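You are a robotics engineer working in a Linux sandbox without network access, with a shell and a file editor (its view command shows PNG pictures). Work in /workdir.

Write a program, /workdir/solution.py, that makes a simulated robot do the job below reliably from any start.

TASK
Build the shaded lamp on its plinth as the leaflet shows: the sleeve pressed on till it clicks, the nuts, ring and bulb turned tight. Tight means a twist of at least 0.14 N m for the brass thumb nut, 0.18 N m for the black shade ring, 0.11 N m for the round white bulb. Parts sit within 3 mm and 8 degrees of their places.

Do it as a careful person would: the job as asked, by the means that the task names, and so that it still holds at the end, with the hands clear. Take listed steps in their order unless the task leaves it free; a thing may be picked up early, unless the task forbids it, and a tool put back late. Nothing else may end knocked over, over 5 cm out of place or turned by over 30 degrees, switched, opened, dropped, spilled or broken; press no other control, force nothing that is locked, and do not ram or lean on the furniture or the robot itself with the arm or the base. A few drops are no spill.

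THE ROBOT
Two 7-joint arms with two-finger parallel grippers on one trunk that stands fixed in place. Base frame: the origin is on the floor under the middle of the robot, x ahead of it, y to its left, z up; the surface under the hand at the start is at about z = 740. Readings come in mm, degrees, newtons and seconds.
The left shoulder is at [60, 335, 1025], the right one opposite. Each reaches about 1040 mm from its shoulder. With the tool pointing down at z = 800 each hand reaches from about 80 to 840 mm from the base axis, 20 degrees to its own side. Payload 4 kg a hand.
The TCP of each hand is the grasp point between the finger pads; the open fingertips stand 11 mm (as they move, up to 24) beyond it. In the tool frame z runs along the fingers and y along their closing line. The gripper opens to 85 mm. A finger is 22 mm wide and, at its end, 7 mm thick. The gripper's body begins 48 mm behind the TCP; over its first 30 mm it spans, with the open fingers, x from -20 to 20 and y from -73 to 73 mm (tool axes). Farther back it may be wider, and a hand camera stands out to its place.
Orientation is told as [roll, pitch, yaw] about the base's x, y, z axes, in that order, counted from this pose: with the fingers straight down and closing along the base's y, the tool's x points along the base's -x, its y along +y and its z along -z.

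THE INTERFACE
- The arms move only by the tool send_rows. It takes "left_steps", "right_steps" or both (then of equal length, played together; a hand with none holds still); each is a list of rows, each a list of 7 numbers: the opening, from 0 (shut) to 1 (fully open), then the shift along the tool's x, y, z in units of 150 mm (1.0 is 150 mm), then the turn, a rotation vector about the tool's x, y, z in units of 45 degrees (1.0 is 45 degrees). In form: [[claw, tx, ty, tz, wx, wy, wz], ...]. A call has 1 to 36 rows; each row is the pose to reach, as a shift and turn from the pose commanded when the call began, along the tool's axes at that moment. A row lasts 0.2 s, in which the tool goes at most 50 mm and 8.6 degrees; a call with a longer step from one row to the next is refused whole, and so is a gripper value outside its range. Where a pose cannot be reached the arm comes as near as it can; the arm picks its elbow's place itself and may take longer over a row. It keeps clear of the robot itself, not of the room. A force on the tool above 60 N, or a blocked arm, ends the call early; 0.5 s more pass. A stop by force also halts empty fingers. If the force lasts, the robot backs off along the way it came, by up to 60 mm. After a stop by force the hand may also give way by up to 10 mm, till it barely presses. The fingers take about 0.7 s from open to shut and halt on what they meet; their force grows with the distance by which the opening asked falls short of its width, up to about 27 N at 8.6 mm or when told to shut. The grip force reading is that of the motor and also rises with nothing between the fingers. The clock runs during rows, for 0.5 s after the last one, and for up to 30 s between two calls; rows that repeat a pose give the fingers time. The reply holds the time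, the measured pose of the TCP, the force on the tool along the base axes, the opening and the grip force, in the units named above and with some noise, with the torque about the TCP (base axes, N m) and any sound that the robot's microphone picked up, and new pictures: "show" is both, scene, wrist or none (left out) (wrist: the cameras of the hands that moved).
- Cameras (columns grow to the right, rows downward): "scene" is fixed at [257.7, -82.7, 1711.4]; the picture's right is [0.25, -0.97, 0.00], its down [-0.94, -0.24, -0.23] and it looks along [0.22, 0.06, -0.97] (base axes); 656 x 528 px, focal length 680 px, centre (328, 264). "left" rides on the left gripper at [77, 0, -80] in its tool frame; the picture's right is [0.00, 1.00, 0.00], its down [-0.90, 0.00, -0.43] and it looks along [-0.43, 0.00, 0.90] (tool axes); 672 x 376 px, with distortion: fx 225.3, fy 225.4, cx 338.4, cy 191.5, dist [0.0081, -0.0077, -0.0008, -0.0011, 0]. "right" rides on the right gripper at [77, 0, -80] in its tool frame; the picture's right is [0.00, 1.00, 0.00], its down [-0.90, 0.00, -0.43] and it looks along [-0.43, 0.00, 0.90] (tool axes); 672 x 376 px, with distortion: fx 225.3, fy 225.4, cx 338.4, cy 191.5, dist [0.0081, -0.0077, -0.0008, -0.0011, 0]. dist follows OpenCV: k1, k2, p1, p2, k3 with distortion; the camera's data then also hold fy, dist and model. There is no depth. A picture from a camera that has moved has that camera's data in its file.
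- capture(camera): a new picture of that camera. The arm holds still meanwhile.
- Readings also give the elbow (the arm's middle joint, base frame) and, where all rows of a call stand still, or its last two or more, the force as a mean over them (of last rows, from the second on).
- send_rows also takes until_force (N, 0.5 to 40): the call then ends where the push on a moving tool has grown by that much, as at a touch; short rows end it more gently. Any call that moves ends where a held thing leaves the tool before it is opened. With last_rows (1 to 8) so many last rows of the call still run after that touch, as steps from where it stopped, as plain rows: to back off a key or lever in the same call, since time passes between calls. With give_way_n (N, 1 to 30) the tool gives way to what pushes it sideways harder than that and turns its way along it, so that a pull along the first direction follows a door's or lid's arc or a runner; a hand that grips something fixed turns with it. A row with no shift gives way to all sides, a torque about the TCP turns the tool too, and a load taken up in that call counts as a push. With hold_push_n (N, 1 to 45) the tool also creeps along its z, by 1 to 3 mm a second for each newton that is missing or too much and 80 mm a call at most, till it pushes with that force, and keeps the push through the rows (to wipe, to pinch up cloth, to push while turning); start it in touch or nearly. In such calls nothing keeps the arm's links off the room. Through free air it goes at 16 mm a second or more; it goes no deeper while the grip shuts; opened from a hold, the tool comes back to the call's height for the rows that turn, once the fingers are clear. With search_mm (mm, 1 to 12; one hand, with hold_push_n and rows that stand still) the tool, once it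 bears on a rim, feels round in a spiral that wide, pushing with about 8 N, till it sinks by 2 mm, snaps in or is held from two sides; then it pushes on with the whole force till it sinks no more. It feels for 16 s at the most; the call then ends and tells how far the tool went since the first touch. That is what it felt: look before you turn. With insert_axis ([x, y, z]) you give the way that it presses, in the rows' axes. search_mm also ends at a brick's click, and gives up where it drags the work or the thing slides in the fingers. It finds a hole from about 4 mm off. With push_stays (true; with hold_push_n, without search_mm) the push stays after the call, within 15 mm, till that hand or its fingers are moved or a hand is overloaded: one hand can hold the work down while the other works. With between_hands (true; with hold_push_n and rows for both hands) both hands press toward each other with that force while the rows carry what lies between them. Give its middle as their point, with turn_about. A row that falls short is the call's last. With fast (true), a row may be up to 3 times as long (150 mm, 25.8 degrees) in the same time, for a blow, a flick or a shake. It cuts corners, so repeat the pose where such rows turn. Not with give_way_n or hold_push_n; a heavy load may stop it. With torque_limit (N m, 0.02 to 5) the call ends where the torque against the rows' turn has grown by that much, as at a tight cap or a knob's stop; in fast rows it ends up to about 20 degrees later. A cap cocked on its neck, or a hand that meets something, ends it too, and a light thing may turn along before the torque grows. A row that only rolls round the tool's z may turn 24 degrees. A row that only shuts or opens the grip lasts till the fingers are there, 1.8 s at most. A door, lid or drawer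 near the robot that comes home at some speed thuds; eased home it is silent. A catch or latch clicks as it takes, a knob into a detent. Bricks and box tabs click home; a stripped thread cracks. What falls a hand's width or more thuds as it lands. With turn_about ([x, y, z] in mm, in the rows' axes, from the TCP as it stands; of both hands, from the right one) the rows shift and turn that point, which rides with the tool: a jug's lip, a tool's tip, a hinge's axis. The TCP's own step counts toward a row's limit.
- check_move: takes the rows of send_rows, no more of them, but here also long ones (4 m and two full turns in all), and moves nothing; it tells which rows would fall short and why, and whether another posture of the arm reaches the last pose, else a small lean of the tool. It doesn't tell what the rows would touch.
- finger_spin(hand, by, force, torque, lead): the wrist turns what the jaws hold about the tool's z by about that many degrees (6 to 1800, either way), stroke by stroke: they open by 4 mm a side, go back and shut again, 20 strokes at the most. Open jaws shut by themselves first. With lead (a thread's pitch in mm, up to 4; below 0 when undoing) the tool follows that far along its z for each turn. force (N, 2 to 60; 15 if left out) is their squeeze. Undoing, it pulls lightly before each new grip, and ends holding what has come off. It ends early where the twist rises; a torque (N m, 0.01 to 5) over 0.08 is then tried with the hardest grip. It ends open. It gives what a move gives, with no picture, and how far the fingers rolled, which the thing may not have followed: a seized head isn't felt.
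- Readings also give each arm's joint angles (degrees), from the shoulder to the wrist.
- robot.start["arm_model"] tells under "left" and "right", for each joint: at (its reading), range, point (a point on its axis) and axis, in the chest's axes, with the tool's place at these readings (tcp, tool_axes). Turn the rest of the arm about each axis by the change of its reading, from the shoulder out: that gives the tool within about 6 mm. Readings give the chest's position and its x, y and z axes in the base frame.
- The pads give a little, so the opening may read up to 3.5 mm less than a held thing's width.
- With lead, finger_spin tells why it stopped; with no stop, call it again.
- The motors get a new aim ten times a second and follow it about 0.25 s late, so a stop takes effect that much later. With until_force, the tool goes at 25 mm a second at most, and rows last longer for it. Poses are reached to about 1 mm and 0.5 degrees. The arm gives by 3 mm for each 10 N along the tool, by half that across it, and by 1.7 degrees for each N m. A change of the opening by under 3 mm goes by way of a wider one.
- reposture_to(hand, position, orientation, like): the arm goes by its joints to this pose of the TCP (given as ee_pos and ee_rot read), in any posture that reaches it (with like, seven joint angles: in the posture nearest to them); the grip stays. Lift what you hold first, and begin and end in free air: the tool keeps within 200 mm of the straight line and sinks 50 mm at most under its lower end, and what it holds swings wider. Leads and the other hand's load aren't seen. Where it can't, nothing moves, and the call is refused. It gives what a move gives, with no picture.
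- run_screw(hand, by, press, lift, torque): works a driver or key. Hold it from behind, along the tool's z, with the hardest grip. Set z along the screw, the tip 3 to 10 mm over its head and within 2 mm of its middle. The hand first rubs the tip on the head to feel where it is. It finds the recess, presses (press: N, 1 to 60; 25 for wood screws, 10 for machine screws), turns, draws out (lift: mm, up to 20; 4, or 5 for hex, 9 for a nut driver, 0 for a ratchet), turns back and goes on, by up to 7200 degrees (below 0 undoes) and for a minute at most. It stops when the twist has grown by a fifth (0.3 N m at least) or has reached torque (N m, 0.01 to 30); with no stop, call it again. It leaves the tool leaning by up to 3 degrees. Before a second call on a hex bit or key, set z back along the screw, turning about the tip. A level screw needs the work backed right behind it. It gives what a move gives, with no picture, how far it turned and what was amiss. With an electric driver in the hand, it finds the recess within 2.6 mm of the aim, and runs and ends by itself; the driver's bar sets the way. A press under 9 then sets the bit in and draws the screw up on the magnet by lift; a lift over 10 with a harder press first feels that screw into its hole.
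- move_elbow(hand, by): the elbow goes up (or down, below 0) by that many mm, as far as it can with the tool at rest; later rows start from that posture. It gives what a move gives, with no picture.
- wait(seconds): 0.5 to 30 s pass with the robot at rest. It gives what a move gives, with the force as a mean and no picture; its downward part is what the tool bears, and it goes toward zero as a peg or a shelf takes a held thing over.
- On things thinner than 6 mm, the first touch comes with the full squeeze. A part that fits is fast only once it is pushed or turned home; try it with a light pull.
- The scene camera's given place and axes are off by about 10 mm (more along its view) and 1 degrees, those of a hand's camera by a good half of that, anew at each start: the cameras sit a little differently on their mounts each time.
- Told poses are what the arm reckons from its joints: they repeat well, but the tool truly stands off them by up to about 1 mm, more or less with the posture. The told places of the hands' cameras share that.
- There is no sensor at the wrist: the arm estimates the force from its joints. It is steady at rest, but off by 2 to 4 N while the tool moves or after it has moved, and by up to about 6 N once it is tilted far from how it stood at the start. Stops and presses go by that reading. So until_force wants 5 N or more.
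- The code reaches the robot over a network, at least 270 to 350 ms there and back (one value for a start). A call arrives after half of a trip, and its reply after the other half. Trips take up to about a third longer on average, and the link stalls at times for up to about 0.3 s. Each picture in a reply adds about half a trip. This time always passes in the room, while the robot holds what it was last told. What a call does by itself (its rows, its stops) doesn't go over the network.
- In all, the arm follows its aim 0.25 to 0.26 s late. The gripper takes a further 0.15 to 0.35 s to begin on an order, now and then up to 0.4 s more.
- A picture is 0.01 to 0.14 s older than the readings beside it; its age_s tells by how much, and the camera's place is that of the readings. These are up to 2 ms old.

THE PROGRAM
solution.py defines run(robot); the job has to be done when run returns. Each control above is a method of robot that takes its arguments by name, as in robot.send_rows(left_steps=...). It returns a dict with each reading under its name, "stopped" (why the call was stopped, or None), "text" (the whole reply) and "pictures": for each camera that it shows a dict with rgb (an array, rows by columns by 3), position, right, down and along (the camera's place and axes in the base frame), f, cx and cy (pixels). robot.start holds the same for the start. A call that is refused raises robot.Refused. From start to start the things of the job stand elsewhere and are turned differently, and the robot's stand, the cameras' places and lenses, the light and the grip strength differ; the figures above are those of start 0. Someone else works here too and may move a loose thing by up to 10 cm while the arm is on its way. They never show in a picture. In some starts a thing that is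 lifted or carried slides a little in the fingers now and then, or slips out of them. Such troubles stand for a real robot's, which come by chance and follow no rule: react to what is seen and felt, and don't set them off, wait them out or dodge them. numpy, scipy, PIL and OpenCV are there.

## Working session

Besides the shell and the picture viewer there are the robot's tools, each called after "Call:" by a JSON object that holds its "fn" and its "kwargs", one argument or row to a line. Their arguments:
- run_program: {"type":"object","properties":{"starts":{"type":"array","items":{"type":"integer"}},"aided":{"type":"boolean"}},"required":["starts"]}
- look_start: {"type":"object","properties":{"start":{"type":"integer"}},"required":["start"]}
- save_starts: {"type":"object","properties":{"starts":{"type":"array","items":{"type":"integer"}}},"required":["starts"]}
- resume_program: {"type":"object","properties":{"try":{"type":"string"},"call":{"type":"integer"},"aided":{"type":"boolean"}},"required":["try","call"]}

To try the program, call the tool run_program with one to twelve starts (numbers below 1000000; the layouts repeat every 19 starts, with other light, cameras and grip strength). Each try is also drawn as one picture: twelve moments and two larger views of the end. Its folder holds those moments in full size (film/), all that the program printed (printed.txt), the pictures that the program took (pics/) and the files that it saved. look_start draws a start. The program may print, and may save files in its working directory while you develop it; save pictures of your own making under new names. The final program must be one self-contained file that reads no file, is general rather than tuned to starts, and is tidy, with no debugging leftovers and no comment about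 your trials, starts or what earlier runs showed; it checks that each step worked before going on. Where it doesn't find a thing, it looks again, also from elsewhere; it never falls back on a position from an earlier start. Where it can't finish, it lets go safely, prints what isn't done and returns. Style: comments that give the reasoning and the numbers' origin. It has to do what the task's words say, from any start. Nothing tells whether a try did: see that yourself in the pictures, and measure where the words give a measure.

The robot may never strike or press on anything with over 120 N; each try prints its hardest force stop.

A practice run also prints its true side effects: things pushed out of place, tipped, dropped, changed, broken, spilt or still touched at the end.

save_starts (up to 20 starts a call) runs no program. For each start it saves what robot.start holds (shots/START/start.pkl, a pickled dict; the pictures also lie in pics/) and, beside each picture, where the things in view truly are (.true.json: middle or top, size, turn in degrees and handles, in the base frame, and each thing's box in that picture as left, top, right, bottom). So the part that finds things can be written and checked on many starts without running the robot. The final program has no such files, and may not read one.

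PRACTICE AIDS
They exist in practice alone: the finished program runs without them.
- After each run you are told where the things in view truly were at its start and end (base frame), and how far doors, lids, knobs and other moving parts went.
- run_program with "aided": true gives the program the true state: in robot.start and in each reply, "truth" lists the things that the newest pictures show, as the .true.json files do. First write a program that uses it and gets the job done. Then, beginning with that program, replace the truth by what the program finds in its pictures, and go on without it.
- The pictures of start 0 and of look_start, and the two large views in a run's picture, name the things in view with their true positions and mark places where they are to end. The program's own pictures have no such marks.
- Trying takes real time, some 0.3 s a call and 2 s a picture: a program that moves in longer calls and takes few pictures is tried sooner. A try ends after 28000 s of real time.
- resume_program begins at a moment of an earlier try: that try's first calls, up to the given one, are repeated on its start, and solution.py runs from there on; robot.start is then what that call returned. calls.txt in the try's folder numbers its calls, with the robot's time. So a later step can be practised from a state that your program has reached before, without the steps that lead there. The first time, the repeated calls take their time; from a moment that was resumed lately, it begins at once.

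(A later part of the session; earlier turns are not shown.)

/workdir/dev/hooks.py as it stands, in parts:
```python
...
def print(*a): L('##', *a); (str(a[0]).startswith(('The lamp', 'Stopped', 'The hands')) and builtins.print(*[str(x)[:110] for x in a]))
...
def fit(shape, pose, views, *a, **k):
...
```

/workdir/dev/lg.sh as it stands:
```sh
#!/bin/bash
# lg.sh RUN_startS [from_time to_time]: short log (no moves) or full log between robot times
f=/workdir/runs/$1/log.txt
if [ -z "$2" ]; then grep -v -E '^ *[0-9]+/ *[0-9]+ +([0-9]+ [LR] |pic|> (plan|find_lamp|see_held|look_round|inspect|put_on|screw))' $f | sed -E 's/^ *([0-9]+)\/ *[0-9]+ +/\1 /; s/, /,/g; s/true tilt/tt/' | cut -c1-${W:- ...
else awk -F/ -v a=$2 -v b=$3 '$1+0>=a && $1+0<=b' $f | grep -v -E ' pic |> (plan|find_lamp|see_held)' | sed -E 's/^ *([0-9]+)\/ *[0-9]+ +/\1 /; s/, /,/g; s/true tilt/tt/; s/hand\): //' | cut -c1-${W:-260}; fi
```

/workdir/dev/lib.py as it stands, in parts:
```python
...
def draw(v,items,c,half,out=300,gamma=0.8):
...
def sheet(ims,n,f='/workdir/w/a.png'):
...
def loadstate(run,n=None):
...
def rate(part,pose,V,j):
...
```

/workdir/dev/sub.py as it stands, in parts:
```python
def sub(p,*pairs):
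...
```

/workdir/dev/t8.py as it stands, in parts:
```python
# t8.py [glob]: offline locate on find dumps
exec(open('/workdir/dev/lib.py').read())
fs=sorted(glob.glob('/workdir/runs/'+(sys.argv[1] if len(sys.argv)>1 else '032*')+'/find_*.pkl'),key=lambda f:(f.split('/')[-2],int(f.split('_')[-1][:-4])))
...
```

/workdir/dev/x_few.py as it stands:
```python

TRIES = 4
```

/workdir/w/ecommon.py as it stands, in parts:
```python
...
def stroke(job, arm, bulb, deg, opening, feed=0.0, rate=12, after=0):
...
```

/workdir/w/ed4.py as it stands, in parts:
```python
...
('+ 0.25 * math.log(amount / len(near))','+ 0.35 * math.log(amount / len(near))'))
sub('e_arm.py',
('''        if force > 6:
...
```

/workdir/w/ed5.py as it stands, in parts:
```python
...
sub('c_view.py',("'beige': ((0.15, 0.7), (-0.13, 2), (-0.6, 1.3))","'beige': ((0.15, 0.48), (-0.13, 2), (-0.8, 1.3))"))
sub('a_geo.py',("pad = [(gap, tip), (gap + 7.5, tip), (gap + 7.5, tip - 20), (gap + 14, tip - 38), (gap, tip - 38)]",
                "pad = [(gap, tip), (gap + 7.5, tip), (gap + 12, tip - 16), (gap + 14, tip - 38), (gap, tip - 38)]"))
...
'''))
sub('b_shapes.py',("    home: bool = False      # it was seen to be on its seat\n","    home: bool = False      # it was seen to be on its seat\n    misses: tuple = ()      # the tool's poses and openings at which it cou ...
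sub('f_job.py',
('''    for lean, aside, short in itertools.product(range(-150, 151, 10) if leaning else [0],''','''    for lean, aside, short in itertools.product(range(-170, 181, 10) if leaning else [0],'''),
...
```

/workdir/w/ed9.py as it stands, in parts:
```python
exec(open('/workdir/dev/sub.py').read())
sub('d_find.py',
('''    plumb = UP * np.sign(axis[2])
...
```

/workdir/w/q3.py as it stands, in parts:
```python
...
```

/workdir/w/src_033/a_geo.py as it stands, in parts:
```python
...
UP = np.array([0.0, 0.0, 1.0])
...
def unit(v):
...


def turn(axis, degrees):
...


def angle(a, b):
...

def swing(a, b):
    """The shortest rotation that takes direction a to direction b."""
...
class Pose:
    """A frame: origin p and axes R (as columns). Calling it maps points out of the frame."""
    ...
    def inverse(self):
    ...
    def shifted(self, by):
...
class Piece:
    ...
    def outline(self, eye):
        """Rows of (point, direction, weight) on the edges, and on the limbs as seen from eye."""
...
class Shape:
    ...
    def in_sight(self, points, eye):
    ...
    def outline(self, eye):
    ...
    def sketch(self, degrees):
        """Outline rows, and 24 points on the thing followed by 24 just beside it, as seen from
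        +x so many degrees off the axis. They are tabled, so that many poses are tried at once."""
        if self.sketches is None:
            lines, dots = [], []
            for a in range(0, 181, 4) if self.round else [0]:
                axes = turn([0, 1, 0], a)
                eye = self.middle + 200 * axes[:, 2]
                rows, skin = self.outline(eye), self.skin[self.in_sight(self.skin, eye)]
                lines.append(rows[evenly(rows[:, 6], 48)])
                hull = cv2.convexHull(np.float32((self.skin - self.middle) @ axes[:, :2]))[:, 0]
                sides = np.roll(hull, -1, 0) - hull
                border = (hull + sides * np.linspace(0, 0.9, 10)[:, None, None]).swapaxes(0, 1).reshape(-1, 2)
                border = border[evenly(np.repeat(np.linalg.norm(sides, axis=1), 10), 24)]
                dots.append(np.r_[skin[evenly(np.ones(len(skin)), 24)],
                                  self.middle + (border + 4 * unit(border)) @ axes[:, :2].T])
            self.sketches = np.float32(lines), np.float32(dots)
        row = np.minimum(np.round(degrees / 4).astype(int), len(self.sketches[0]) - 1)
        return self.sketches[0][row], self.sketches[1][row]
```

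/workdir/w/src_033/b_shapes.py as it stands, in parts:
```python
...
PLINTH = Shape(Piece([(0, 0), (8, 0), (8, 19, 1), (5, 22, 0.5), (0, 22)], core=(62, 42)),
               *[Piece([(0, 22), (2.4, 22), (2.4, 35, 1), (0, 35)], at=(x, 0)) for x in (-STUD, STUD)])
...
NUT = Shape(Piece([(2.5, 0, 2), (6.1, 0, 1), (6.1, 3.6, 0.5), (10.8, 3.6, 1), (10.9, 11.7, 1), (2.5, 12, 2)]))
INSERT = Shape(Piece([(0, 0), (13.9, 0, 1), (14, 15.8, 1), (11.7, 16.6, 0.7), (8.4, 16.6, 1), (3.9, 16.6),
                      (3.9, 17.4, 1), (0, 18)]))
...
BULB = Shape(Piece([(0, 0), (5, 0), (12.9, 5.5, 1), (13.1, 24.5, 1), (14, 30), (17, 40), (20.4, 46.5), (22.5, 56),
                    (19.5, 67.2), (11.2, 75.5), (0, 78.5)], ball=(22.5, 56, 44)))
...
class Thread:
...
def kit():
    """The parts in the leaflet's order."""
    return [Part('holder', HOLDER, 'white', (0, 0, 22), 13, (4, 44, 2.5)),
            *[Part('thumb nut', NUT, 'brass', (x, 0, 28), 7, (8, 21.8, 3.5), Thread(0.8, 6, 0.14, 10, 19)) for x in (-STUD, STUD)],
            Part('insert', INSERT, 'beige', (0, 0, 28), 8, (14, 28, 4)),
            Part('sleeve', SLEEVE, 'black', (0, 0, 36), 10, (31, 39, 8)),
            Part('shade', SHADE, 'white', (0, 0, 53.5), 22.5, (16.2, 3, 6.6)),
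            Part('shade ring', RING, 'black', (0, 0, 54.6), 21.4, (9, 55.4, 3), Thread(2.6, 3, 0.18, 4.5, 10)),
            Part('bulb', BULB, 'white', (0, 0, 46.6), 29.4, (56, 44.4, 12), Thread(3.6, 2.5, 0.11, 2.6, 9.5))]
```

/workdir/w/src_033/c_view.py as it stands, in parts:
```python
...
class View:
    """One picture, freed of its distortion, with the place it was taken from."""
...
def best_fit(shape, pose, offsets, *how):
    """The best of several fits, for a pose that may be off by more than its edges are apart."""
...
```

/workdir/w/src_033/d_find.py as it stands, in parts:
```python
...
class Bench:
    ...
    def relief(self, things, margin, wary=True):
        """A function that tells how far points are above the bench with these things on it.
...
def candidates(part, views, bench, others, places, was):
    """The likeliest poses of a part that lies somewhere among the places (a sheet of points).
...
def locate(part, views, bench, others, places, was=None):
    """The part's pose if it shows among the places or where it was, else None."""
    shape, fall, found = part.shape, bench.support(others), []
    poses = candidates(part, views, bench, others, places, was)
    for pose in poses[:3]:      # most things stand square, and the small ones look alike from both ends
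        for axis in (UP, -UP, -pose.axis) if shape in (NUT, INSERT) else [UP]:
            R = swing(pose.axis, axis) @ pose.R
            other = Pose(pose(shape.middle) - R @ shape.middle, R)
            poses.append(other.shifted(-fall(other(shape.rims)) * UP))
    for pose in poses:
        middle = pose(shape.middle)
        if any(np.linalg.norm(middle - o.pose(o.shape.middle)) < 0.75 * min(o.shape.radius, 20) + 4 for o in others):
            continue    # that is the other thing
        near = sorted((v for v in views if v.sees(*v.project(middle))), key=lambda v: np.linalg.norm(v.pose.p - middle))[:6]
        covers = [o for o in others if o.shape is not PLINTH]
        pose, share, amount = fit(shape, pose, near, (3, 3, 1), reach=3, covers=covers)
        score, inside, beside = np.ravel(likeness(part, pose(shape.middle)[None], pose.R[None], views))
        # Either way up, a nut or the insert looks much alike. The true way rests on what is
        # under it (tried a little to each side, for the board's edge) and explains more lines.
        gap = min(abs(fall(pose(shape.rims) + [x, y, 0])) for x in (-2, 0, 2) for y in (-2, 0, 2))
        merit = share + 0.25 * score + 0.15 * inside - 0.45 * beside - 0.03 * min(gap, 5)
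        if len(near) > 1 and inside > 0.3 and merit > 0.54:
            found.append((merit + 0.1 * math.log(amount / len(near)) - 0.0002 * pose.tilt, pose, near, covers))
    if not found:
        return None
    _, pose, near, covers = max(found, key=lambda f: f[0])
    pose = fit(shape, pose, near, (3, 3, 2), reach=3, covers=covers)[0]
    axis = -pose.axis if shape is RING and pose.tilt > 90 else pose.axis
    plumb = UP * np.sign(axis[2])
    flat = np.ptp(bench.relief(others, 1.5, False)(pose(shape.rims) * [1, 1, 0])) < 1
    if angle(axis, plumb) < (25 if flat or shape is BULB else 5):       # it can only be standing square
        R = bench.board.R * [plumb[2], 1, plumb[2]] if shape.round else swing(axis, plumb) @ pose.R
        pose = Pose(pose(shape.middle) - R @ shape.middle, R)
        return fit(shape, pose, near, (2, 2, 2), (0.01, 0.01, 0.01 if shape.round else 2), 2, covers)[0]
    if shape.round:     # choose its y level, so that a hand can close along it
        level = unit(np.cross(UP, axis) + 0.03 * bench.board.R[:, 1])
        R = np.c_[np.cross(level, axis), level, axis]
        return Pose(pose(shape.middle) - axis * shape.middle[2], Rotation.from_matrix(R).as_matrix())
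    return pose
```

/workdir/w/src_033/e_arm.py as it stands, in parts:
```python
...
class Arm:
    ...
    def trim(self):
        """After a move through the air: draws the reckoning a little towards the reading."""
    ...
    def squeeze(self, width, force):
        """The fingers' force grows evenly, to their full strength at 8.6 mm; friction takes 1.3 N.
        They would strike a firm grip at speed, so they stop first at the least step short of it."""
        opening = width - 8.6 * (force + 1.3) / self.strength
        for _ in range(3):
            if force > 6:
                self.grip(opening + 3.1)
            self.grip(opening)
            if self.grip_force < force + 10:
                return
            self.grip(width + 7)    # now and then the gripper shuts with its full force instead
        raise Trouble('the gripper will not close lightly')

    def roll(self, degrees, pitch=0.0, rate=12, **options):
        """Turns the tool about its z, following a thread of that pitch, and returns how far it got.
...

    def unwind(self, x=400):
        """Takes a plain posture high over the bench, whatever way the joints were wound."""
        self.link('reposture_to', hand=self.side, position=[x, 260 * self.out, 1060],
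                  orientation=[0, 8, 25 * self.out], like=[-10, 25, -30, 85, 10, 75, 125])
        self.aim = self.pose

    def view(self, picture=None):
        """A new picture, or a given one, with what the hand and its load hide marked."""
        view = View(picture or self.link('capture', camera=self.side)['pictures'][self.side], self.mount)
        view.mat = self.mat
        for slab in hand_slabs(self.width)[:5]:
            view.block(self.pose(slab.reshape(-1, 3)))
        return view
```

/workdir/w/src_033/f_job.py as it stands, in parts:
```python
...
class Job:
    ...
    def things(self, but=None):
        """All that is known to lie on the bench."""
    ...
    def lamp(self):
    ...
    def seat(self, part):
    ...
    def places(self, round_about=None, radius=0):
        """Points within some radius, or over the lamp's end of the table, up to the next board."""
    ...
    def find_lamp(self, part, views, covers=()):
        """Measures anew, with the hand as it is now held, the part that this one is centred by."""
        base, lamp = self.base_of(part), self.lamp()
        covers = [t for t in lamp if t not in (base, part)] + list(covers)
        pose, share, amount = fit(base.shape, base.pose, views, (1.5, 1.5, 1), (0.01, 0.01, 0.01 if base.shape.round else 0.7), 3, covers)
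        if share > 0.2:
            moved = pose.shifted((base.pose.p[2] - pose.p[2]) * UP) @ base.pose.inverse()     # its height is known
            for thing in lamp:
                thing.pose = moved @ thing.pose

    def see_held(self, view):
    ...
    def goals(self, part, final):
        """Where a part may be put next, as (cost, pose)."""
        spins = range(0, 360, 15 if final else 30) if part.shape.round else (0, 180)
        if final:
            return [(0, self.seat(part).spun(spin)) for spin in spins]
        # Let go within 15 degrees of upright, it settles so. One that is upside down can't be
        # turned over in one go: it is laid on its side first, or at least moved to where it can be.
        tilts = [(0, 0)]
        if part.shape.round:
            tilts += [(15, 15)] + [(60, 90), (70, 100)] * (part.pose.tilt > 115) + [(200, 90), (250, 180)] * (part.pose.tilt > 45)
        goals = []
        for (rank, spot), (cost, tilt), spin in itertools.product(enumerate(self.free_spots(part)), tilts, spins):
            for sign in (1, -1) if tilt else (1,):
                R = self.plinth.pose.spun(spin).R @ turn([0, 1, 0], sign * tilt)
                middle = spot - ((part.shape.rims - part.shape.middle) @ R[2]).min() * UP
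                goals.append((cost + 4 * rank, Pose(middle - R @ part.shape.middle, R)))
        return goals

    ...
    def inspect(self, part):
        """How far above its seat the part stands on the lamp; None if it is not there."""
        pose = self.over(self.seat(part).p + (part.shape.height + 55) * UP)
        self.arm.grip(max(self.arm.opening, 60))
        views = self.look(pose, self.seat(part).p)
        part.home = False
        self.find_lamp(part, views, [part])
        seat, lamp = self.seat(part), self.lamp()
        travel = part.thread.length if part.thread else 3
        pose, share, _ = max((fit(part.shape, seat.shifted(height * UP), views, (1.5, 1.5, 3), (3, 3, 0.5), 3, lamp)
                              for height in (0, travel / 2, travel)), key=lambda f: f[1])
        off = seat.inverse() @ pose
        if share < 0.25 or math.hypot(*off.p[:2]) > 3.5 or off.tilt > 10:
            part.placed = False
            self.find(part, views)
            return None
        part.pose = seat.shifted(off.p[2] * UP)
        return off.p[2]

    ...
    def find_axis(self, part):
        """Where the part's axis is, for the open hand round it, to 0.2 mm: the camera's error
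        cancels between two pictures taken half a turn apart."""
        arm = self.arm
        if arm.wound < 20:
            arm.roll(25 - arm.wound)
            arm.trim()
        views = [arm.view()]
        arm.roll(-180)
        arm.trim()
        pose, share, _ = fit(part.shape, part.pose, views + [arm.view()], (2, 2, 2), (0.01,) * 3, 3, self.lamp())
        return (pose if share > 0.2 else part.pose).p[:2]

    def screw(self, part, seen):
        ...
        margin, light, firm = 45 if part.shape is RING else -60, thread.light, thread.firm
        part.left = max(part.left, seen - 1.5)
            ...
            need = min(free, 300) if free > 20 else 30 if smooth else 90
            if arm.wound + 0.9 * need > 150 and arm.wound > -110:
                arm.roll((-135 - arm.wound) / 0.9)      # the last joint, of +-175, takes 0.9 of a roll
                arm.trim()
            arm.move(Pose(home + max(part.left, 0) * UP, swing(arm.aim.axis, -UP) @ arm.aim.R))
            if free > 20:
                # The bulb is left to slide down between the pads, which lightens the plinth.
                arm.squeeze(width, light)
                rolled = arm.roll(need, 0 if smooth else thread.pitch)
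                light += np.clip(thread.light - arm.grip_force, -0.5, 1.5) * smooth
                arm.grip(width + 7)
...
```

```bash
cd /workdir && cat > w/ed10.py <<'E'
import sys; sys.path.insert(0,'/workdir/dev')
from sub import sub
sub('e_arm.py',
("""            if self.grip_force < force + 10:
                return
""","""            if self.grip_force < force + 10 or force > 15:
                return
"""),
("""        view = View(picture or self.link('capture', camera=self.side)['pictures'][self.side], self.mount)
        view.mat = self.mat
""","""        picture = picture or self.link('capture', camera=self.side)['pictures'][self.side]
        # The camera's told place and the TCP's can disagree by half a mm. The TCP is what counts,
        # and the camera's stated place on the hand is, in its own axes, 35 up and 105.4 back.
        place = self.pose.p - 35 * np.array(picture['down']) - 105.4 * np.array(picture['along'])
        view = View(dict(picture, position=place), self.mount)
        view.mat = self.mat
"""))
sub('d_find.py',
("""    poses = candidates(part, views, bench, others, places, was)
""","""    covers = [o for o in others if o.shape is not PLINTH]

    def gap(pose):
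        \"\"\"How far it is from resting on what is under it, tried a little to each side for the board's edge.\"\"\"
        return min(abs(fall(pose(shape.rims) + [x, y, 0])) for x in (-2, 0, 2) for y in (-2, 0, 2))

    def turned(pose, R):
        return Pose(pose(shape.middle) - R @ shape.middle, R)

    poses = candidates(part, views, bench, others, places, was)
"""),
("""            R = swing(pose.axis, axis) @ pose.R
            other = Pose(pose(shape.middle) - R @ shape.middle, R)
""","""            other = turned(pose, swing(pose.axis, axis) @ pose.R)
"""),
("""        covers = [o for o in others if o.shape is not PLINTH]
        pose, share, amount = fit(shape, pose, near, (3, 3, 1), reach=3, covers=covers)
""","""        pose, share, amount = fit(shape, pose, near, (3, 3, 1), reach=3, covers=covers)
"""),
("""        # Either way up, a nut or the insert looks much alike. The true way rests on what is
        # under it (tried a little to each side, for the board's edge) and explains more lines.
        gap = min(abs(fall(pose(shape.rims) + [x, y, 0])) for x in (-2, 0, 2) for y in (-2, 0, 2))
        merit = share + 0.25 * score + 0.15 * inside - 0.45 * beside - 0.03 * min(gap, 5)
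        if len(near) > 1 and inside > 0.3 and merit > 0.54:
            found.append((merit + 0.1 * math.log(amount / len(near)) - 0.0002 * pose.tilt, pose, near, covers))
""","""        merit = share + 0.25 * score + 0.15 * inside - 0.45 * beside - 0.03 * min(gap(pose), 10 if shape is BULB else 5)
        if len(near) > 1 and inside > 0.3 and merit > 0.54:
            found.append((merit + 0.1 * math.log(amount / len(near)) - 0.0002 * pose.tilt, pose, near))
"""),
("""    _, pose, near, covers = max(found, key=lambda f: f[0])
""","""    _, pose, near = max(found, key=lambda f: f[0])
"""),
("""    plumb = UP * np.sign(axis[2])
    flat = np.ptp(bench.relief(others, 1.5, False)(pose(shape.rims) * [1, 1, 0])) < 1
    if angle(axis, plumb) < (25 if flat or shape is BULB else 5):       # it can only be standing square
        R = bench.board.R * [plumb[2], 1, plumb[2]] if shape.round else swing(axis, plumb) @ pose.R
        pose = Pose(pose(shape.middle) - R @ shape.middle, R)
        return fit(shape, pose, near, (2, 2, 2), (0.01, 0.01, 0.01 if shape.round else 2), 2, covers)[0]
""","""    if shape is BULB and gap(turned(pose, np.eye(3))) < 6:
        axis = UP       # the ball may hide the cap, but nothing else would carry it so high
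    way = np.sign(axis[2])
    flat = np.ptp(bench.relief(others, 1.5, False)(pose(shape.rims) * [1, 1, 0])) < 1
    if angle(axis, way * UP) < (25 if flat else 5):     # it can only be standing square
        # Either way up, a nut or the insert looks much alike. The true way explains more lines,
        # and is not seen 2 or 3 mm off the ground.
        ways = [best_fit(shape, turned(pose, bench.board.R * [w, 1, w] if shape.round else swing(axis, w * UP) @ pose.R),
                         np.outer((0, 2.5, -2.5) if shape in (NUT, INSERT) else [0], UP),
                         near, (2, 2, 2), (0.01, 0.01, 0.01 if shape.round else 2), 2.5, covers)
                for w in ((1, -1) if shape in (NUT, INSERT) else [way])]
        return max(ways, key=lambda f: f[1] + 0.2 * math.log(f[2] + 1) - 0.04 * gap(f[0]))[0]
"""),
("""        R = np.c_[np.cross(level, axis), level, axis]
        return Pose(pose(shape.middle) - axis * shape.middle[2], Rotation.from_matrix(R).as_matrix())
""","""        return turned(pose, Rotation.from_matrix(np.c_[np.cross(level, axis), level, axis]).as_matrix())
"""))
sub('f_job.py',
("""            moved = pose.shifted((base.pose.p[2] - pose.p[2]) * UP) @ base.pose.inverse()     # its height is known
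            for thing in lamp:
                thing.pose = moved @ thing.pose
""","""            x, y, _ = base.pose.R.T @ pose.R[:, 0]      # it stays level, and its height is known
            moved = Pose([*pose.p[:2], 0], turn(UP, math.degrees(math.atan2(y, x)))) @ Pose(base.pose.p * [-1, -1, 0])
            for thing in lamp:
                thing.pose = moved @ thing.pose
"""),
("""        travel = part.thread.length if part.thread else 3
        pose, share, _ = max((fit(part.shape, seat.shifted(height * UP), views, (1.5, 1.5, 3), (3, 3, 0.5), 3, lamp)
                              for height in (0, travel / 2, travel)), key=lambda f: f[1])
""","""        travel = part.thread.length if part.thread else 3
        tilt = 0.01 if part.shape is BULB else 3    # its ball is all that shows
        pose, share, _ = best_fit(part.shape, seat, np.outer((0, travel / 2, travel), UP), views, (1.5, 1.5, 3), (tilt, tilt, 0.5), 3, lamp)
"""),
("""        \"\"\"Where the part's axis is, for the open hand round it, to 0.2 mm: the camera's error
        cancels between two pictures taken half a turn apart.\"\"\"
        arm = self.arm
        if arm.wound < 20:
            arm.roll(25 - arm.wound)
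            arm.trim()
        views = [arm.view()]
        arm.roll(-180)
        arm.trim()
        pose, share, _ = fit(part.shape, part.pose, views + [arm.view()], (2, 2, 2), (0.01,) * 3, 3, self.lamp())
        return (pose if share > 0.2 else part.pose).p[:2]
""","""        \"\"\"Where the part's axis is, to 0.2 mm, from a stroke with the hand open round it. The
        camera's error cancels between pictures half a turn apart, and so does the arm's sticking
        in the mean of its readings.\"\"\"
        arm, views, strays = self.arm, [], []
        arm.rewind()
        for degrees in (15, 90, 90, 90):
            arm.roll(degrees)
            views.append(arm.view())
            strays.append(arm.pose.p - arm.aim.p)
        arm.aim = arm.aim.shifted(np.mean(strays, 0))
        pose, share, _ = fit(part.shape, part.pose, views, (2, 2, 2), (0.01,) * 3, 3, self.lamp())
        return (pose if share > 0.2 else part.pose).p[:2]
"""),
("""            if arm.wound + 0.9 * need > 150 and arm.wound > -110:
                arm.roll((-135 - arm.wound) / 0.9)      # the last joint, of +-175, takes 0.9 of a roll
                arm.trim()
""","""            if arm.wound + 0.9 * need > 150:
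                arm.rewind()
"""),
("""                # The bulb is left to slide down between the pads, which lightens the plinth.
                arm.squeeze(width, light)
                rolled = arm.roll(need, 0 if smooth else thread.pitch)
""","""                arm.squeeze(width, light)
                rolled = arm.roll(need, thread.pitch)
"""))
sub('e_arm.py',
("""    def unwind(self, x=400):
""","""    def rewind(self):
        \"\"\"Rolls back for a full stroke. The last joint, of +-175 degrees, takes 0.9 of a roll.\"\"\"
        if self.wound > -120:
            self.roll((-135 - self.wound) / 0.9)

    def unwind(self, x=400):
"""))
sub('b_shapes.py',("Thread(3.6, 2.5, 0.11, 2.6, 9.5)","Thread(3.6, 2.5, 0.11, 2.3, 9.5)"))
E
python w/ed10.py && dev/mk.sh dev/hooks.py dev/x_few.py && (python dev/t8.py '03[23]*' 0 2 > w/o0.txt & python dev/t8.py '03[23]*' 1 2 > w/o1.txt; wait; cat w/o0.txt w/o1.txt); head -c 1500 runs/033_start170/calls.txt
```

```text
1733 solution.py
137/find_59.pkl holder true [127.   8.  19.] 39 vis 3 -> None
137/find_75.pkl holder true [127.   8.  19.] 39 vis 3 -> None
141/find_66.pkl holder true [126.  -1.  19.] 39 vis 2 -> None
141/find_86.pkl holder true [126.  -1.  19.] 39 vis 3 -> None
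143/find_60.pkl holder true [ 87. 129.  25.] 9 vis 1 -> None
143/find_371.pkl insert true [-43.  35.  21.] 180 vis 3 -> [ 45.  22. 180.]
144/find_67.pkl holder true [128.  18.  19.] 38 vis 3 -> None
144/find_126.pkl holder true [128.  18.  19.] 38 vis 3 -> [ 3. 24. 38.]
147/find_535.pkl sleeve true [-1672.  1560.  -716.] 103 vis 0 -> None
150/find_66.pkl holder true [126.  24.  19.] 38 vis 3 -> None
153/find_472.pkl bulb true [ 39. -12. 105.] 89 vis 3 -> None
153/find_580.pkl bulb true [ 39. -12. 105.] 89 vis 3 -> [24.  0. 89.]
153/find_611.pkl bulb true [ 41. -11. 103.] 79 vis 3 -> None
153/find_748.pkl bulb true [ 41. -11. 103.] 79 vis 3 -> [21.  0. 79.]
153/find_780.pkl bulb true [ 34.  -4. 104.] 85 vis 2 -> [23.  0. 85.]
good 96 111 156s
137/find_66.pkl holder true [127.   8.  19.] 39 vis 3 -> None
138/find_59.pkl holder true [112.  51.  31.] 41 vis 3 -> None
140/find_438.pkl thumb nut true [131.  58.  10.] 67 vis 3 -> [ 1. 77. 67.]
141/find_58.pkl holder true [126.  -1.  19.] 39 vis 3 -> None
141/find_76.pkl holder true [126.  -1.  19.] 39 vis 3 -> None
141/find_265.pkl holder true [126.  -1.  19.] 39 vis 3 -> None
144/find_59.pkl holder true [128.  18.  19.] 38 vis 3 -> [ 6. 13. 38.]
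145/find_59.pkl holder true [128.  33.  19.] 36 vis 3 -> [ 0. 23. 36.]
146/find_492.pkl insert true [-89.   0.  21.] 180 vis 3 -> None
147/find_389.pkl insert true [147. 163.  14.] 90 vis 2 -> None
150/find_58.pkl holder true [126.  24.  19.] 38 vis 3 -> None
150/find_84.pkl holder true [126.  24.  19.] 38 vis 3 -> None
153/find_462.pkl bulb true [ 39. -12. 105.] 89 vis 3 -> [24.  0. 89.]
153/find_541.pkl bulb true [ 39. -12. 105.] 89 vis 3 -> None
153/find_601.pkl bulb true [ 41. -11. 103.] 79 vis 3 -> [21.  0. 79.]
153/find_679.pkl bulb true [ 41. -11. 103.] 79 vis 3 -> None
153/find_769.pkl bulb true [ 34.  -4. 104.] 85 vis 3 -> [23.  0. 85.]
153/find_801.pkl bulb true [ 39. -10. 103.] 82 vis 3 -> [21.  0. 82.]
159/find_817.pkl shade ring true [129. -27.  41.] 55 vis 3 -> None
169/find_565.pkl bulb true [-73.   2.  31.] 79 vis 3 -> [ 14. 122.  79.]
169/find_590.pkl bulb true [-57.   8.  31.] 79 vis 3 -> None
169/find_631.pkl bulb true [-65.  -9.  31.] 79 vis 3 -> [ 13. 121.  79.]
good 89 111 154s
1 2.1 s reposture_to
2 2.5 s capture
3 18.6 s reposture_to
4 18.9 s capture
5 22.4 s send_rows
6 25.9 s send_rows
7 26.2 s capture
8 28.4 s send_rows
9 28.8 s capture
10 32.0 s send_rows
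11 32.4 s capture
12 34.3 s send_rows
13 34.6 s capture
14 37.1 s send_rows
15 37.4 s capture
16 40.3 s send_rows
17 40.8 s capture
18 42.9 s send_rows
19 43.3 s capture
20 48.6 s send_rows
21 51.3 s send_rows
22 51.7 s capture
23 53.7 s send_rows
24 54.1 s capture
25 56.5 s send_rows
26 56.9 s capture
27 58.8 s send_rows
28 59.1 s capture
29 61.6 s send_rows
30 62.0 s capture
31 64.8 s send_rows
32 65.2 s capture
33 67.3 s send_rows
34 67.7 s capture
35 90.3 s check_move
36 91.8 s send_rows
37 95.3 s send_rows
38 95.7 s capture
39 97.5 s send_rows
40 97.9 s capture
41 99.3 s send_rows
42 99.7 s capture
43 102.5 s check_move
44 103.5 s send_rows
45 107.2 s send_rows
46 109.4 s send_rows
47 112.9 s send_rows
48 113.2 s capture
49 115.1 s send_rows
50 115.5 s capture
51 117.3 s send_rows
52 117.7 s capture
53 119.3 s send_rows
54 122.4 s send_rows
55 123.9 s send_rows
56 125.3 s send_rows
57 126.8 s send_rows
58 128.1 s send_rows
59 128.4 s capture
60 130.3 s send_rows
61 130.7 s capture
62 132.1 s send_rows
63 132.5 s capture
64 133.8 s check_move
65 135.5 s send_rows
66 138.0 s send_rows
67 138.5 s capture
68 140.3 s send_rows
69 140.7 s capture
70 142.2 s send_rows
71 142.6 s capture
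72 144.2 s check_move
73 145.3 s send_rows
74 149.0 s send_rows
75 150.5 s send_rows
76 155.1 s send_rows
77 
```

```bash
cd /workdir && python w/q3.py 169/565 169/590 169/631 146/492 143/371 2>&1 | cut -c1-200; W=170 dev/lg.sh 033_start169 | awk '/=== mount bulb/{f=1} f' | grep -v -E 'straighten|off \[|> find_axis' | head -50
```

```text
169/565 bulb true [302.0, -38.0, 771.0] 79 was [299. -38. 803.]
   found [315.8 -29.6 775.2] tilt 122 score 0.66 col 0.71 share 0.33 amount 142 n 3 gap 0.9
169/590 bulb true [318.0, -32.0, 771.0] 79 was [305. -39. 808.]
169/631 bulb true [310.0, -49.0, 771.0] 79 was [305. -40. 808.]
   found [318.2 -63.2 775.4] tilt 122 score 0.65 col 0.69 share 0.39 amount 154 n 2 gap 1.1
146/492 insert true [387.0, 59.0, 761.0] 180 was [389.  57. 761.]
   true  [388.3  56.8 761.2] tilt 178 score 0.40 col 0.45 share 0.65 amount 35 n 3 gap 0.3
143/371 insert true [521.0, 21.0, 761.0] 180 was [576.  21. 788.]
   found [565.9  12.2 762.6] tilt 22 score 0.57 col 0.46 share 0.39 amount 115 n 3 gap -13.8
   true  [521.2  23.  761.2] tilt 178 score 0.61 col 0.62 share 0.55 amount 67 n 3 gap 0.2
997 === mount bulb at call 521
997 > pick_up bulb
997 < plan left final True lean 0 grasp [0.0,0.0,66.2] open 62 picktilt 0 posture [-29.8,64.1,621.3] -> [423.1,-40.7,799.5] tilt 0 posture [-23.2,60.1,543.8]
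1007 locate bulb (87,87) [243.7,-247.0,784.5] tilt 44 | err [8.7,7.0,5.5] tt 0 0.7s
1007 check ['left hand would fall short: row 3,4,5,6,7,8,9,10 (row 3: the arm would meet the other arm; short by 5.0 mm and 5.0 degrees; another posture of the arm reache
1007 check ['left hand would fall short: row 3,4,5,6,7 (row 3: the arm would meet the other arm; short by 6.0 mm and 7.0 degrees; another posture of the arm reaches the l
1007 check ['left hand would fall short: row 3,4,5,6,7 (row 3: the arm would meet the other arm; short by 8.0 mm and 7.0 degrees; another posture of the arm reaches the l
1007 check ['left hand would fall short: row 4,5,6,7,8,9,10,11 (row 4: the arm would meet the other arm; short by 7.0 mm and 8.0 degrees; another posture of the arm reach
1007 check ['left hand would fall short: row 3,4,5,6,7,8,9,10 (row 3: the arm would meet the other arm; short by 5.0 mm and 5.0 degrees; another posture of the arm reache
1007 check ['left hand would fall short: row 4,5,6,7,8,9,10,11 (row 4: the arm would meet the other arm; short by 7.0 mm and 8.0 degrees; another posture of the arm reach
1007 check ['left hand would fall short: row 3,4,5,6,7 (row 3: the arm would meet the other arm; short by 6.0 mm and 7.0 degrees; another posture of the arm reaches the l
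1007 check ['left hand would fall short: row 3,4,5,6,7 (row 3: the arm would meet the other arm; short by 8.0 mm and 7.0 degrees; another posture of the arm reaches the l
1007 check ['left hand would fall short: row 3,4,5,6,7 (row 3: the arm would meet the other arm; short by 10.0 mm and 9.0 degrees; another posture of the arm reaches the 
1007 check ['left hand would fall short: row 3,4,5,6,7 (row 3: the arm would meet the other arm; short by 10.0 mm and 9.0 degrees; another posture of the arm reaches the 
1007 check ['left hand would fall short: row 3,4,5,6,7,8,9 (row 3: the arm would meet the other arm; short by 9.0 mm and 8.0 degrees; another posture of the arm reaches t
1007 check ['left hand would fall short: row 3,4,5,6,7,8,9 (row 3: the arm would meet the other arm; short by 9.0 mm and 8.0 degrees; another posture of the arm reaches t
1007 check ['left hand would fall short: row 3,4,5,6,7 (row 3: the arm would meet the other arm; short by 6.0 mm and 7.0 degrees; another posture of the arm reaches the l
1007 check ['left hand would fall short: row 3,4,5,6,7 (row 3: the arm would meet the other arm; short by 8.0 mm and 7.0 degrees; another posture of the arm reaches the l
1007 check ['left hand would fall short: row 3,4,5,6,7 (row 3: the arm would meet the other arm; short by 10.0 mm and 9.0 degrees; another posture of the arm reaches the 
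1007 check ['left hand would fall short: row 3,4,5,6,7,8,9,10 (row 3: the arm would meet the other arm; short by 5.0 mm and 5.0 degrees; another posture of the arm reache
1007 check ['left hand would fall short: row 4,5,6,7,8,9,10,11,12 (row 4: the arm would meet the other arm; short by 7.0 mm and 8.0 degrees; another posture of the arm re
1007 check ['left hand would fall short: row 3,4,5,6,7,8,9,10,11,12 (row 3: the arm would meet the other arm; short by 5.0 mm and 5.0 degrees; another posture of the arm 
1007 check ['left hand would fall short: row 4,5,6,7,8,9,10,11,12,13 (row 4: the arm would meet the other arm; short by 7.0 mm and 8.0 degrees; another posture of the arm
1007 < plan left final False lean 30 grasp [5.1,0.0,64.9] open 62 picktilt 14 posture [-43.0,78.4,654.1] -> [304.5,-40.4,752.0] tilt 0 posture [-111.5,49.4,490.2]
1025 > set_down
1029 < see_held moved [0.1,0.6,1.1] 0.0deg shares [0.56,0.4,0.28,0.58] [297.0,-37.9,805.2] tilt 2 | err [9.0,6.1,-4.8] tt 45
1036 > pick_up bulb
1036 < plan left final True lean 0 grasp [0.0,0.0,66.2] open 62 picktilt 1 posture [-61.3,44.9,451.4] -> [423.1,-40.7,799.5] tilt 0 posture [-68.2,60.1,543.8]
1044 locate bulb (87,87) [302.1,-33.2,784.1] tilt 122 | err [0.1,4.8,13.1] tt 79 0.8s
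1044 < plan left final False lean 110 grasp [-9.6,0.0,52.5] open 62 picktilt 12 posture [-100.0,45.4,479.0] -> [248.6,-39.4,774.3] tilt 90 posture [-48.4,46.5,400.2]
1067 locate bulb (87,87) [302.1,-37.8,771.6] tilt 81 | err [0.1,0.2,0.6] tt 79 0.9s
1067 < plan left final False lean 70 grasp [-12.4,0.0,52.0] open 52 picktilt 11 posture [-81.4,40.0,458.9] -> [291.9,-47.4,753.3] tilt 15 posture [-16.1,89.1,506.3]
1086 > set_down
1089 < see_held moved [-0.1,0.5,0.8] 0.0deg shares [0.37,0.23,0.25,0.26] [300.5,-41.5,810.4] tilt 15 | err [-0.5,0.5,0.4] tt 13
1097 > pick_up bulb
1097 < plan left final True lean 0 grasp [0.0,0.0,66.2] open 62 picktilt 15 posture [-88.7,44.3,469.2] -> [423.1,-40.7,799.5] tilt 0 posture [-83.2,60.1,543.8]
1106 locate bulb (87,87) NONE 0.5s
1126 locate bulb (120,192) [317.6,-32.1,771.5] tilt 78 | err [-0.4,-0.1,0.5] tt 79 1.6s
1139 < plan right final False lean 70 grasp [-14.2,0.0,52.7] open 52 picktilt 30 posture [108.3,75.8,524.1] -> [297.5,-27.7,753.3] tilt 15 posture [8.0,96.0,543.3]
1149 locate bulb (87,87) [319.5,-32.6,770.5] tilt 75 | err [1.5,-0.6,-0.5] tt 79 0.7s
1149 < plan right final False lean 70 grasp [-14.2,0.0,52.7] open 52 picktilt 29 posture [105.0,72.3,503.7] -> [297.5,-27.7,753.3] tilt 15 posture [8.0,96.0,543.3]
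1164 > set_down
1168 < see_held moved [-0.1,0.5,-0.3] 0.0deg shares [0.31,0.2,0.14,0.3] [302.9,-35.6,810.9] tilt 15 | err [0.9,-0.6,0.9] tt 20
1175 > pick_up bulb
1175 < plan right final True lean 10 grasp [-1.8,0.0,66.1] open 62 picktilt 6 posture [28.5,39.1,400.7] -> [423.1,-40.7,799.5] tilt 0 posture [31.8,65.1,514.8]
1184 locate bulb (87,87) [312.4,-50.2,784.0] tilt 121 | err [2.4,-1.2,13.0] tt 79 0.7s
1200 < plan left final False lean 90 grasp [12.2,0.0,48.0] open 62 picktilt 42 posture [23.2,95.5,620.3] -> [256.6,-11.5,774.3] tilt 90 posture [60.6,42.2,446.6]
1211 locate bulb (87,87) [309.6,-48.9,771.7] tilt 79 | err [-0.4,0.1,0.7] tt 79 0.9s
1211 < plan left final False lean 70 grasp [-14.2,0.0,52.7] open 52 picktilt 30 posture [-124.1,75.7,542.9] -> [291.9,-47.4,753.3] tilt 15 posture [-16.2,89.3,507.0]
1232 locate bulb (87,87) [311.0,-49.0,770.8] tilt 80 | err [1.0,0.0,-0.2] tt 79 0.7s
```

View /workdir/w/a.png

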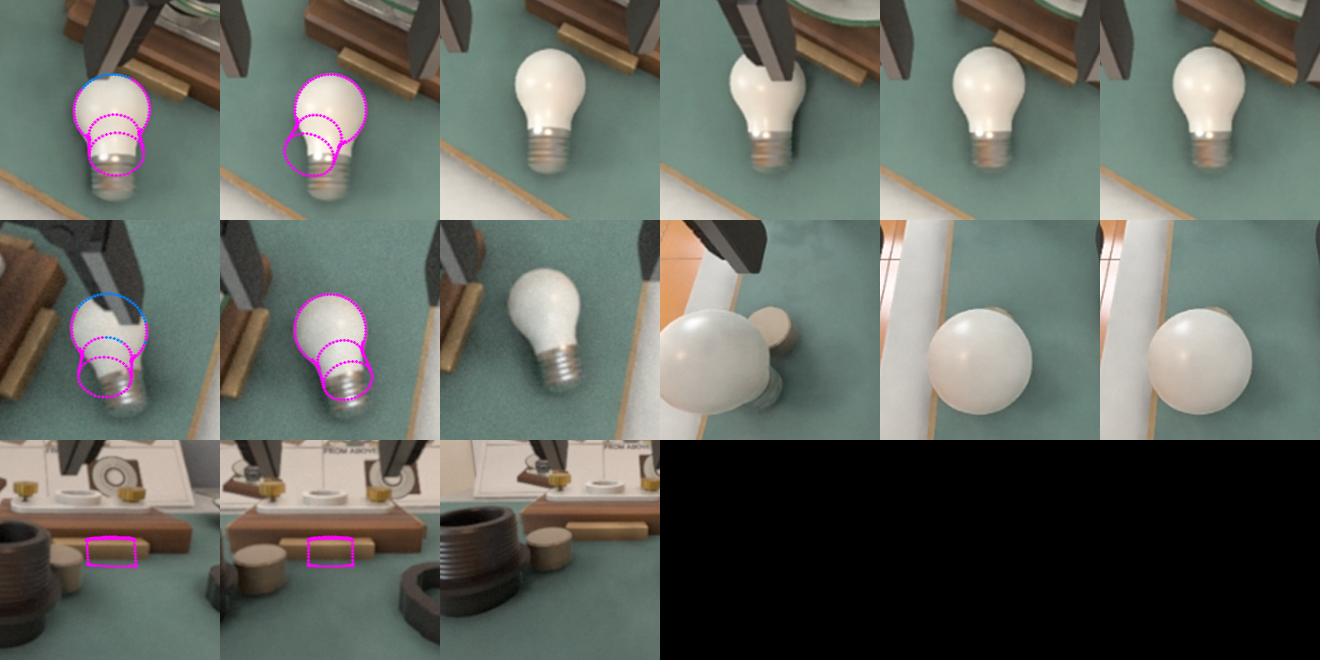

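```bash
cd /workdir && W=170 dev/lg.sh 033_start169 | awk '/=== mount bulb/{f=1} f' | grep -v -E 'straighten|off \[|> find_axis| check ' | tail -n +31 | head -30; grep -m1 "would meet" runs/033_start169/log.txt; W=200 dev/lg.sh 033_start169 995 1008 | grep -v check | head -20
```

```text
1232 locate bulb (87,87) [311.0,-49.0,770.8] tilt 80 | err [1.0,0.0,-0.2] tt 79 0.7s
1232 < plan left final False lean 90 grasp [-12.2,0.0,56.0] open 52 picktilt 18 posture [-113.2,46.5,431.3] -> [248.6,-39.4,774.3] tilt 90 posture [-90.7,42.9,453.7]
1247 > set_down
1251 < see_held moved [0.2,0.3,-0.5] 0.0deg shares [0.52,0.38,0.31,0.5] [288.2,-40.2,795.0] tilt 90 | err [1.2,-0.2,-0.0] tt 89
1258 ## The bulb is not on yet: the bulb will not stand upright.
1258 > recover
1266 === mount bulb at call 660
1266 > pick_up bulb
1266 < plan left final True lean 60 grasp [-12.9,0.0,54.2] open 62 picktilt 33 posture [-117.4,81.3,601.9] -> [423.1,-40.7,799.5] tilt 0 posture [-27.3,92.5,525.3]
1279 locate bulb (87,87) [281.9,-36.7,771.3] tilt 80 | err [-0.1,0.3,0.3] tt 78 0.9s
1279 < plan left final True lean 60 grasp [-8.9,0.0,61.1] open 62 picktilt 20 posture [-118.7,53.3,507.8] -> [423.1,-40.7,799.5] tilt 0 posture [-28.0,92.7,524.1]
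1302 < see_held moved [-0.0,0.2,0.7] 0.0deg shares [0.32,0.22,0.17,0.3] [423.6,-40.6,886.6] tilt 0 | err [-0.4,0.4,0.6] tt 2
1302 < find_lamp sleeve moved [-0.0,0.6,0.0] 0.04deg share 0.40 n 513 [423.1,-40.1,808.8] tilt 0 | err [-1.9,-0.1,0.8] tt 0
1319 < find_lamp sleeve moved [-0.3,-0.2,0.0] 0.07deg share 0.38 n 233 [422.8,-40.3,808.8] tilt 0 | err [-2.2,-0.3,0.8] tt 0
1319 < inspect left 8.6 shares [0.33,0.59,0.59] [422.8,-40.3,847.3] tilt 0 | err [-2.2,-0.3,0.3] tt 0
1331 < find_axis [423.72 -40.29] was [422.8,-40.3,808.1] z 807.6 share 0.45 [423.7,-40.3,846.9] tilt 0 | err [-1.3,-0.3,-0.1] tt 0
1397 PROOF 0.27 True
1400 < screw tight True left -0.7
1409 < find_lamp sleeve moved [0.8,-0.3,-0.0] 0.12deg share 0.36 n 268 [423.7,-40.6,808.8] tilt 0 | err [-1.3,-0.6,0.8] tt 0
1409 < inspect left -0.3 shares [0.78,0.78,0.24] [423.7,-40.6,838.5] tilt 0 | err [-1.3,-0.6,0.5] tt 0
1409 ## The bulb is on.
1409 ## The lamp is built.
1414 aim error median [0.27 0.27 0.3 ]
 437/ 719    check ["left hand would fall short: row 11, 12, 13, 14 (row 11: the arm would meet the robot's body; short by 10.0 mm and 9.0 degrees; another posture of the arm reaches the last"]
996 518 L 4  [367.2,-6.7,875.0] [-0.1,0.0,60.3] F [0.0,-0.7,1.5] Tz -0.07 w 63.6 0.1 j [68,29]  
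997 520 L 2  [423.9,-40.2,875.3] [0.3,0.1,60.2] F [-0.7,-0.1,-0.2] Tz -0.04 w 63.6 0.1 j [73,37]  
997 < find_lamp sleeve moved [-0.9,-0.9,0.0] 0.02deg share 0.40 n 501 [423.1,-40.7,808.8] tilt 0 | err [-1.9,-0.7,0.8] tt 0
997 < inspect left -0.8 shares [0.61,0.6,0.37] [423.1,-40.7,813.1] tilt 0 | err [-1.9,-0.7,0.1] tt 0
997 ## The shade ring is on.
997 === mount bulb at call 521
997 > pick_up bulb
997 < plan left final True lean 0 grasp [0.0,0.0,66.2] open 62 picktilt 0 posture [-29.8,64.1,621.3] -> [423.1,-40.7,799.5] tilt 0 posture [-23.2,60.1,543.8]
1000 523 L 1  [423.8,-39.9,875.4] [0.0,0.1,60.2] F [-0.6,0.3,0.6] Tz -0.05 w 62.7 0.0 j [73,36]  
1003 524 L 9  [292.2,-286.2,862.3] [0.2,-0.1,60.3] F [-0.1,-1.3,-0.5] Tz 0.09 w 62.7 0.1 j [86,29]  
1005 526 L 4  [178.6,-221.0,862.6] [-0.3,0.0,59.9] F [-0.2,-0.4,1.0] Tz -0.06 w 62.7 0.0 j [75,8]  
1007 528 L 2  [235.4,-253.9,862.6] [0.0,0.0,59.8] F [-1.5,-0.3,-0.9] Tz -0.12 w 62.7 0.0 j [79,19]  
1007 locate bulb (87,87) [243.7,-247.0,784.5] tilt 44 | err [8.7,7.0,5.5] tt 0 0.7s
1007 < plan left final False lean 30 grasp [5.1,0.0,64.9] open 62 picktilt 14 posture [-43.0,78.4,654.1] -> [304.5,-40.4,752.0] tilt 0 posture [-111.5,49.4,490.2]
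```

```bash
cd /workdir && cat > w/ed11.py <<'E'
import sys; sys.path.insert(0,'/workdir/dev')
from sub import sub
sub('a_geo.py',
("""                rows, skin = self.outline(eye), self.skin[self.in_sight(self.skin, eye)]
""","""                rows, skin = self.outline(eye), self.skin[self.in_sight(self.skin, eye)]
                if self.pieces[0].ball and a < 150:     # a bulb's cap is of another colour
                    skin = skin[skin[:, 2] > 25]
"""))
sub('d_find.py',
("""    def gap(pose):
        \"\"\"How far it is from resting on what is under it, tried a little to each side for the board's edge.\"\"\"
        return min(abs(fall(pose(shape.rims) + [x, y, 0])) for x in (-2, 0, 2) for y in (-2, 0, 2))
""","""    def gap(pose):
        \"\"\"How far it is from resting on what is under it, tried a little to each side for the
        board's edge. However the bulb lies, its cap rests on something too.\"\"\"
        return max(min(abs(fall(pose(rims) + [x, y, 0])) for x in (-2, 0, 2) for y in (-2, 0, 2))
                   for rims in [shape.rims] + [shape.rims[shape.rims[:, 2] < 25]] * (shape is BULB))
"""),
("""    for pose in poses[:3]:      # most things stand square, and the small ones look alike from both ends
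        for axis in (UP, -UP, -pose.axis) if shape in (NUT, INSERT) else [UP]:
""","""    for pose in poses[:3]:
        # Most things stand square, the small ones look alike from both ends, and a bulb that has
        # fallen over lies at 80 degrees.
        lying = unit(pose.axis * [1, 1, 0]) + 0.18 * UP
        for axis in (UP, -UP, -pose.axis) if shape in (NUT, INSERT) else (UP, lying) if shape is BULB else [UP]:
"""))
sub('f_job.py',
("""        # Let go within 15 degrees of upright, it settles so. One that is upside down can't be
        # turned over in one go: it is laid on its side first, or at least moved to where it can be.
""","""        # Let go within 15 degrees of upright, all but the bulb settle so. One that is upside down can't
        # be turned over in one go: it is laid on its side first, or at least moved to where it can be.
"""),
("""            tilts += [(15, 15)] + [(60, 90), (70, 100)] * (part.pose.tilt > 115) + [(200, 90), (250, 180)] * (part.pose.tilt > 45)
""","""            tilts += ([(15, 15)] * (part.shape is not BULB) + [(60, 90), (70, 100)] * (part.pose.tilt > 115)
                      + [(200, 90), (250, 180)] * (part.pose.tilt > 45))
"""))
E
python w/ed11.py; python dev/t8.py '033_start169' ; python dev/t8.py '033_start153' | cut -c1-100; cat > w/q11.py <<'E'
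exec(open('/workdir/dev/lib.py').read())
for run,n in (('033_start153',432),('033_start169',521),('033_start170',429),('033_start159',613)):
    j=loadstate(run,n); V=views(run,n+1,n+11,62)[:3]; p=j.parts[-1]; was,p.pose=p.pose,None
    for w in (was,None):
        pose=locate(p,V,j.bench,j.things(),j.places(was(p.shape.middle),130),w)
        print(run,len(V),was(p.shape.middle).round(1),pose and rate(p,pose,V,j))
E
python w/q11.py; sed -n 1,30p dev/t5.py
```

```text
169/find_565.pkl bulb true [-73.   2.  31.] 79 vis 3 -> [ 3. 68. 79.]
169/find_590.pkl bulb true [-57.   8.  31.] 79 vis 3 -> None
good 15 17 19s
153/find_462.pkl bulb true [ 39. -12. 105.] 89 vis 3 -> None
153/find_472.pkl bulb true [ 39. -12. 105.] 89 vis 3 -> None
153/find_541.pkl bulb true [ 39. -12. 105.] 89 vis 3 -> None
153/find_580.pkl bulb true [ 39. -12. 105.] 89 vis 3 -> [19. 24. 89.]
153/find_601.pkl bulb true [ 41. -11. 103.] 79 vis 3 -> [19. 10. 79.]
153/find_611.pkl bulb true [ 41. -11. 103.] 79 vis 3 -> None
153/find_679.pkl bulb true [ 41. -11. 103.] 79 vis 3 -> None
153/find_748.pkl bulb true [ 41. -11. 103.] 79 vis 3 -> [21.  0. 79.]
153/find_769.pkl bulb true [ 34.  -4. 104.] 85 vis 3 -> [20. 15. 85.]
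153/find_780.pkl bulb true [ 34.  -4. 104.] 85 vis 2 -> [11. 56. 85.]
153/find_801.pkl bulb true [ 39. -10. 103.] 82 vis 3 -> [21.  0. 82.]
good 3 14 17s
033_start153 3 [ 255.  -270.2  809.8] None
033_start153 3 [ 255.  -270.2  809.8] None
033_start169 3 [ 235.  -253.9  797.8] None
033_start169 3 [ 235.  -253.9  797.8] None
033_start170 3 [ 315.  -301.1  809. ] None
033_start170 3 [ 315.  -301.1  809. ] None
033_start159 1 [403.6  30.8 809.3] None
033_start159 1 [403.6  30.8 809.3] None
exec(open('/workdir/dev/replay.py').read())
for st in map(int,sys.argv[1:]):
    job=replay(st); T,B=truth(st); t=time.time()
    try: job.survey()
    except Trouble as e: print(st,e)
    b=job.bench.board
    out=[s for e,s in (vs(p,p.pose,T) for p in [job.plinth]+job.parts) if e>2.3]
    print(st,'board',(B.inverse()@b).p.round(1)[:2],'%.2f'%B.gap(b)[1],'plinth',(B.inverse()(job.plinth.pose.p)-[50,0,0]).round(1),out,'%.0fs'%(time.time()-t),flush=True)
    pickle.dump(dict(board=(b.p,b.R),foot=job.bench.foot,things=[(t.name,None if t.pose is None else (t.pose.p,t.pose.R)) for t in [job.plinth]+job.parts],mounts=[a.mount for a in job.arms],mats=[a.mat for a in job.arms]),open(f'/workdir/w/survey{st}.pkl','wb'))
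```

```bash
cd /workdir && ls runs/033_start170/pics | awk -F_ '$1>=425 && $1<=445' | tr '\n' ' '; sed -n '425,440p' runs/033_start170/calls.txt; cat > w/q11.py <<'E'
exec(open('/workdir/dev/lib.py').read())
ims=[]
for run,n in (('033_start153',432),('033_start169',521),('033_start170',429)):
    j=loadstate(run,n); V=views(run,n+1,n+11,62)[:3]; p=j.parts[-1]; was,p.pose=p.pose,None
    print([os.path.basename(v.file) for v in V], rate(p,was,V,j))
    ims+=[draw(v,[(BULB,was)],was(BULB.middle),90,300) for v in V]
sheet(ims,3)
E
python w/q11.py
```

```text
425_left.json 425_left.png 428_left.json 428_left.png 434_left.json 434_left.png 436_left.json 436_left.png 438_left.json 438_left.png 442_left.json 442_left.png 444_left.json 444_left.png 425 865.8 s capture
426 867.7 s send_rows
427 868.0 s capture
428 869.5 s send_rows
429 869.9 s capture
430 871.0 s check_move
431 872.8 s send_rows
432 875.4 s send_rows
433 875.8 s capture
434 877.7 s send_rows
435 878.1 s capture
436 879.6 s send_rows
437 880.0 s capture
438 881.5 s check_move
439 882.5 s send_rows
440 886.2 s send_rows
['436_right.png', '438_right.png', '440_right.png'] [ 255.  -270.2  809.8] tilt 0 score 0.00 col 0.00 share 0.00 amount 0 n 0 gap 1.8
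['523_left.png', '525_left.png', '531_left.png'] [ 235.  -253.9  797.8] tilt 0 score 0.00 col 0.00 share 0.00 amount 0 n 0 gap 1.8
['434_left.png', '436_left.png', '438_left.png'] [ 315.  -301.1  809. ] tilt 0 score 0.00 col 0.00 share 0.00 amount 0 n 0 gap 1.0
```

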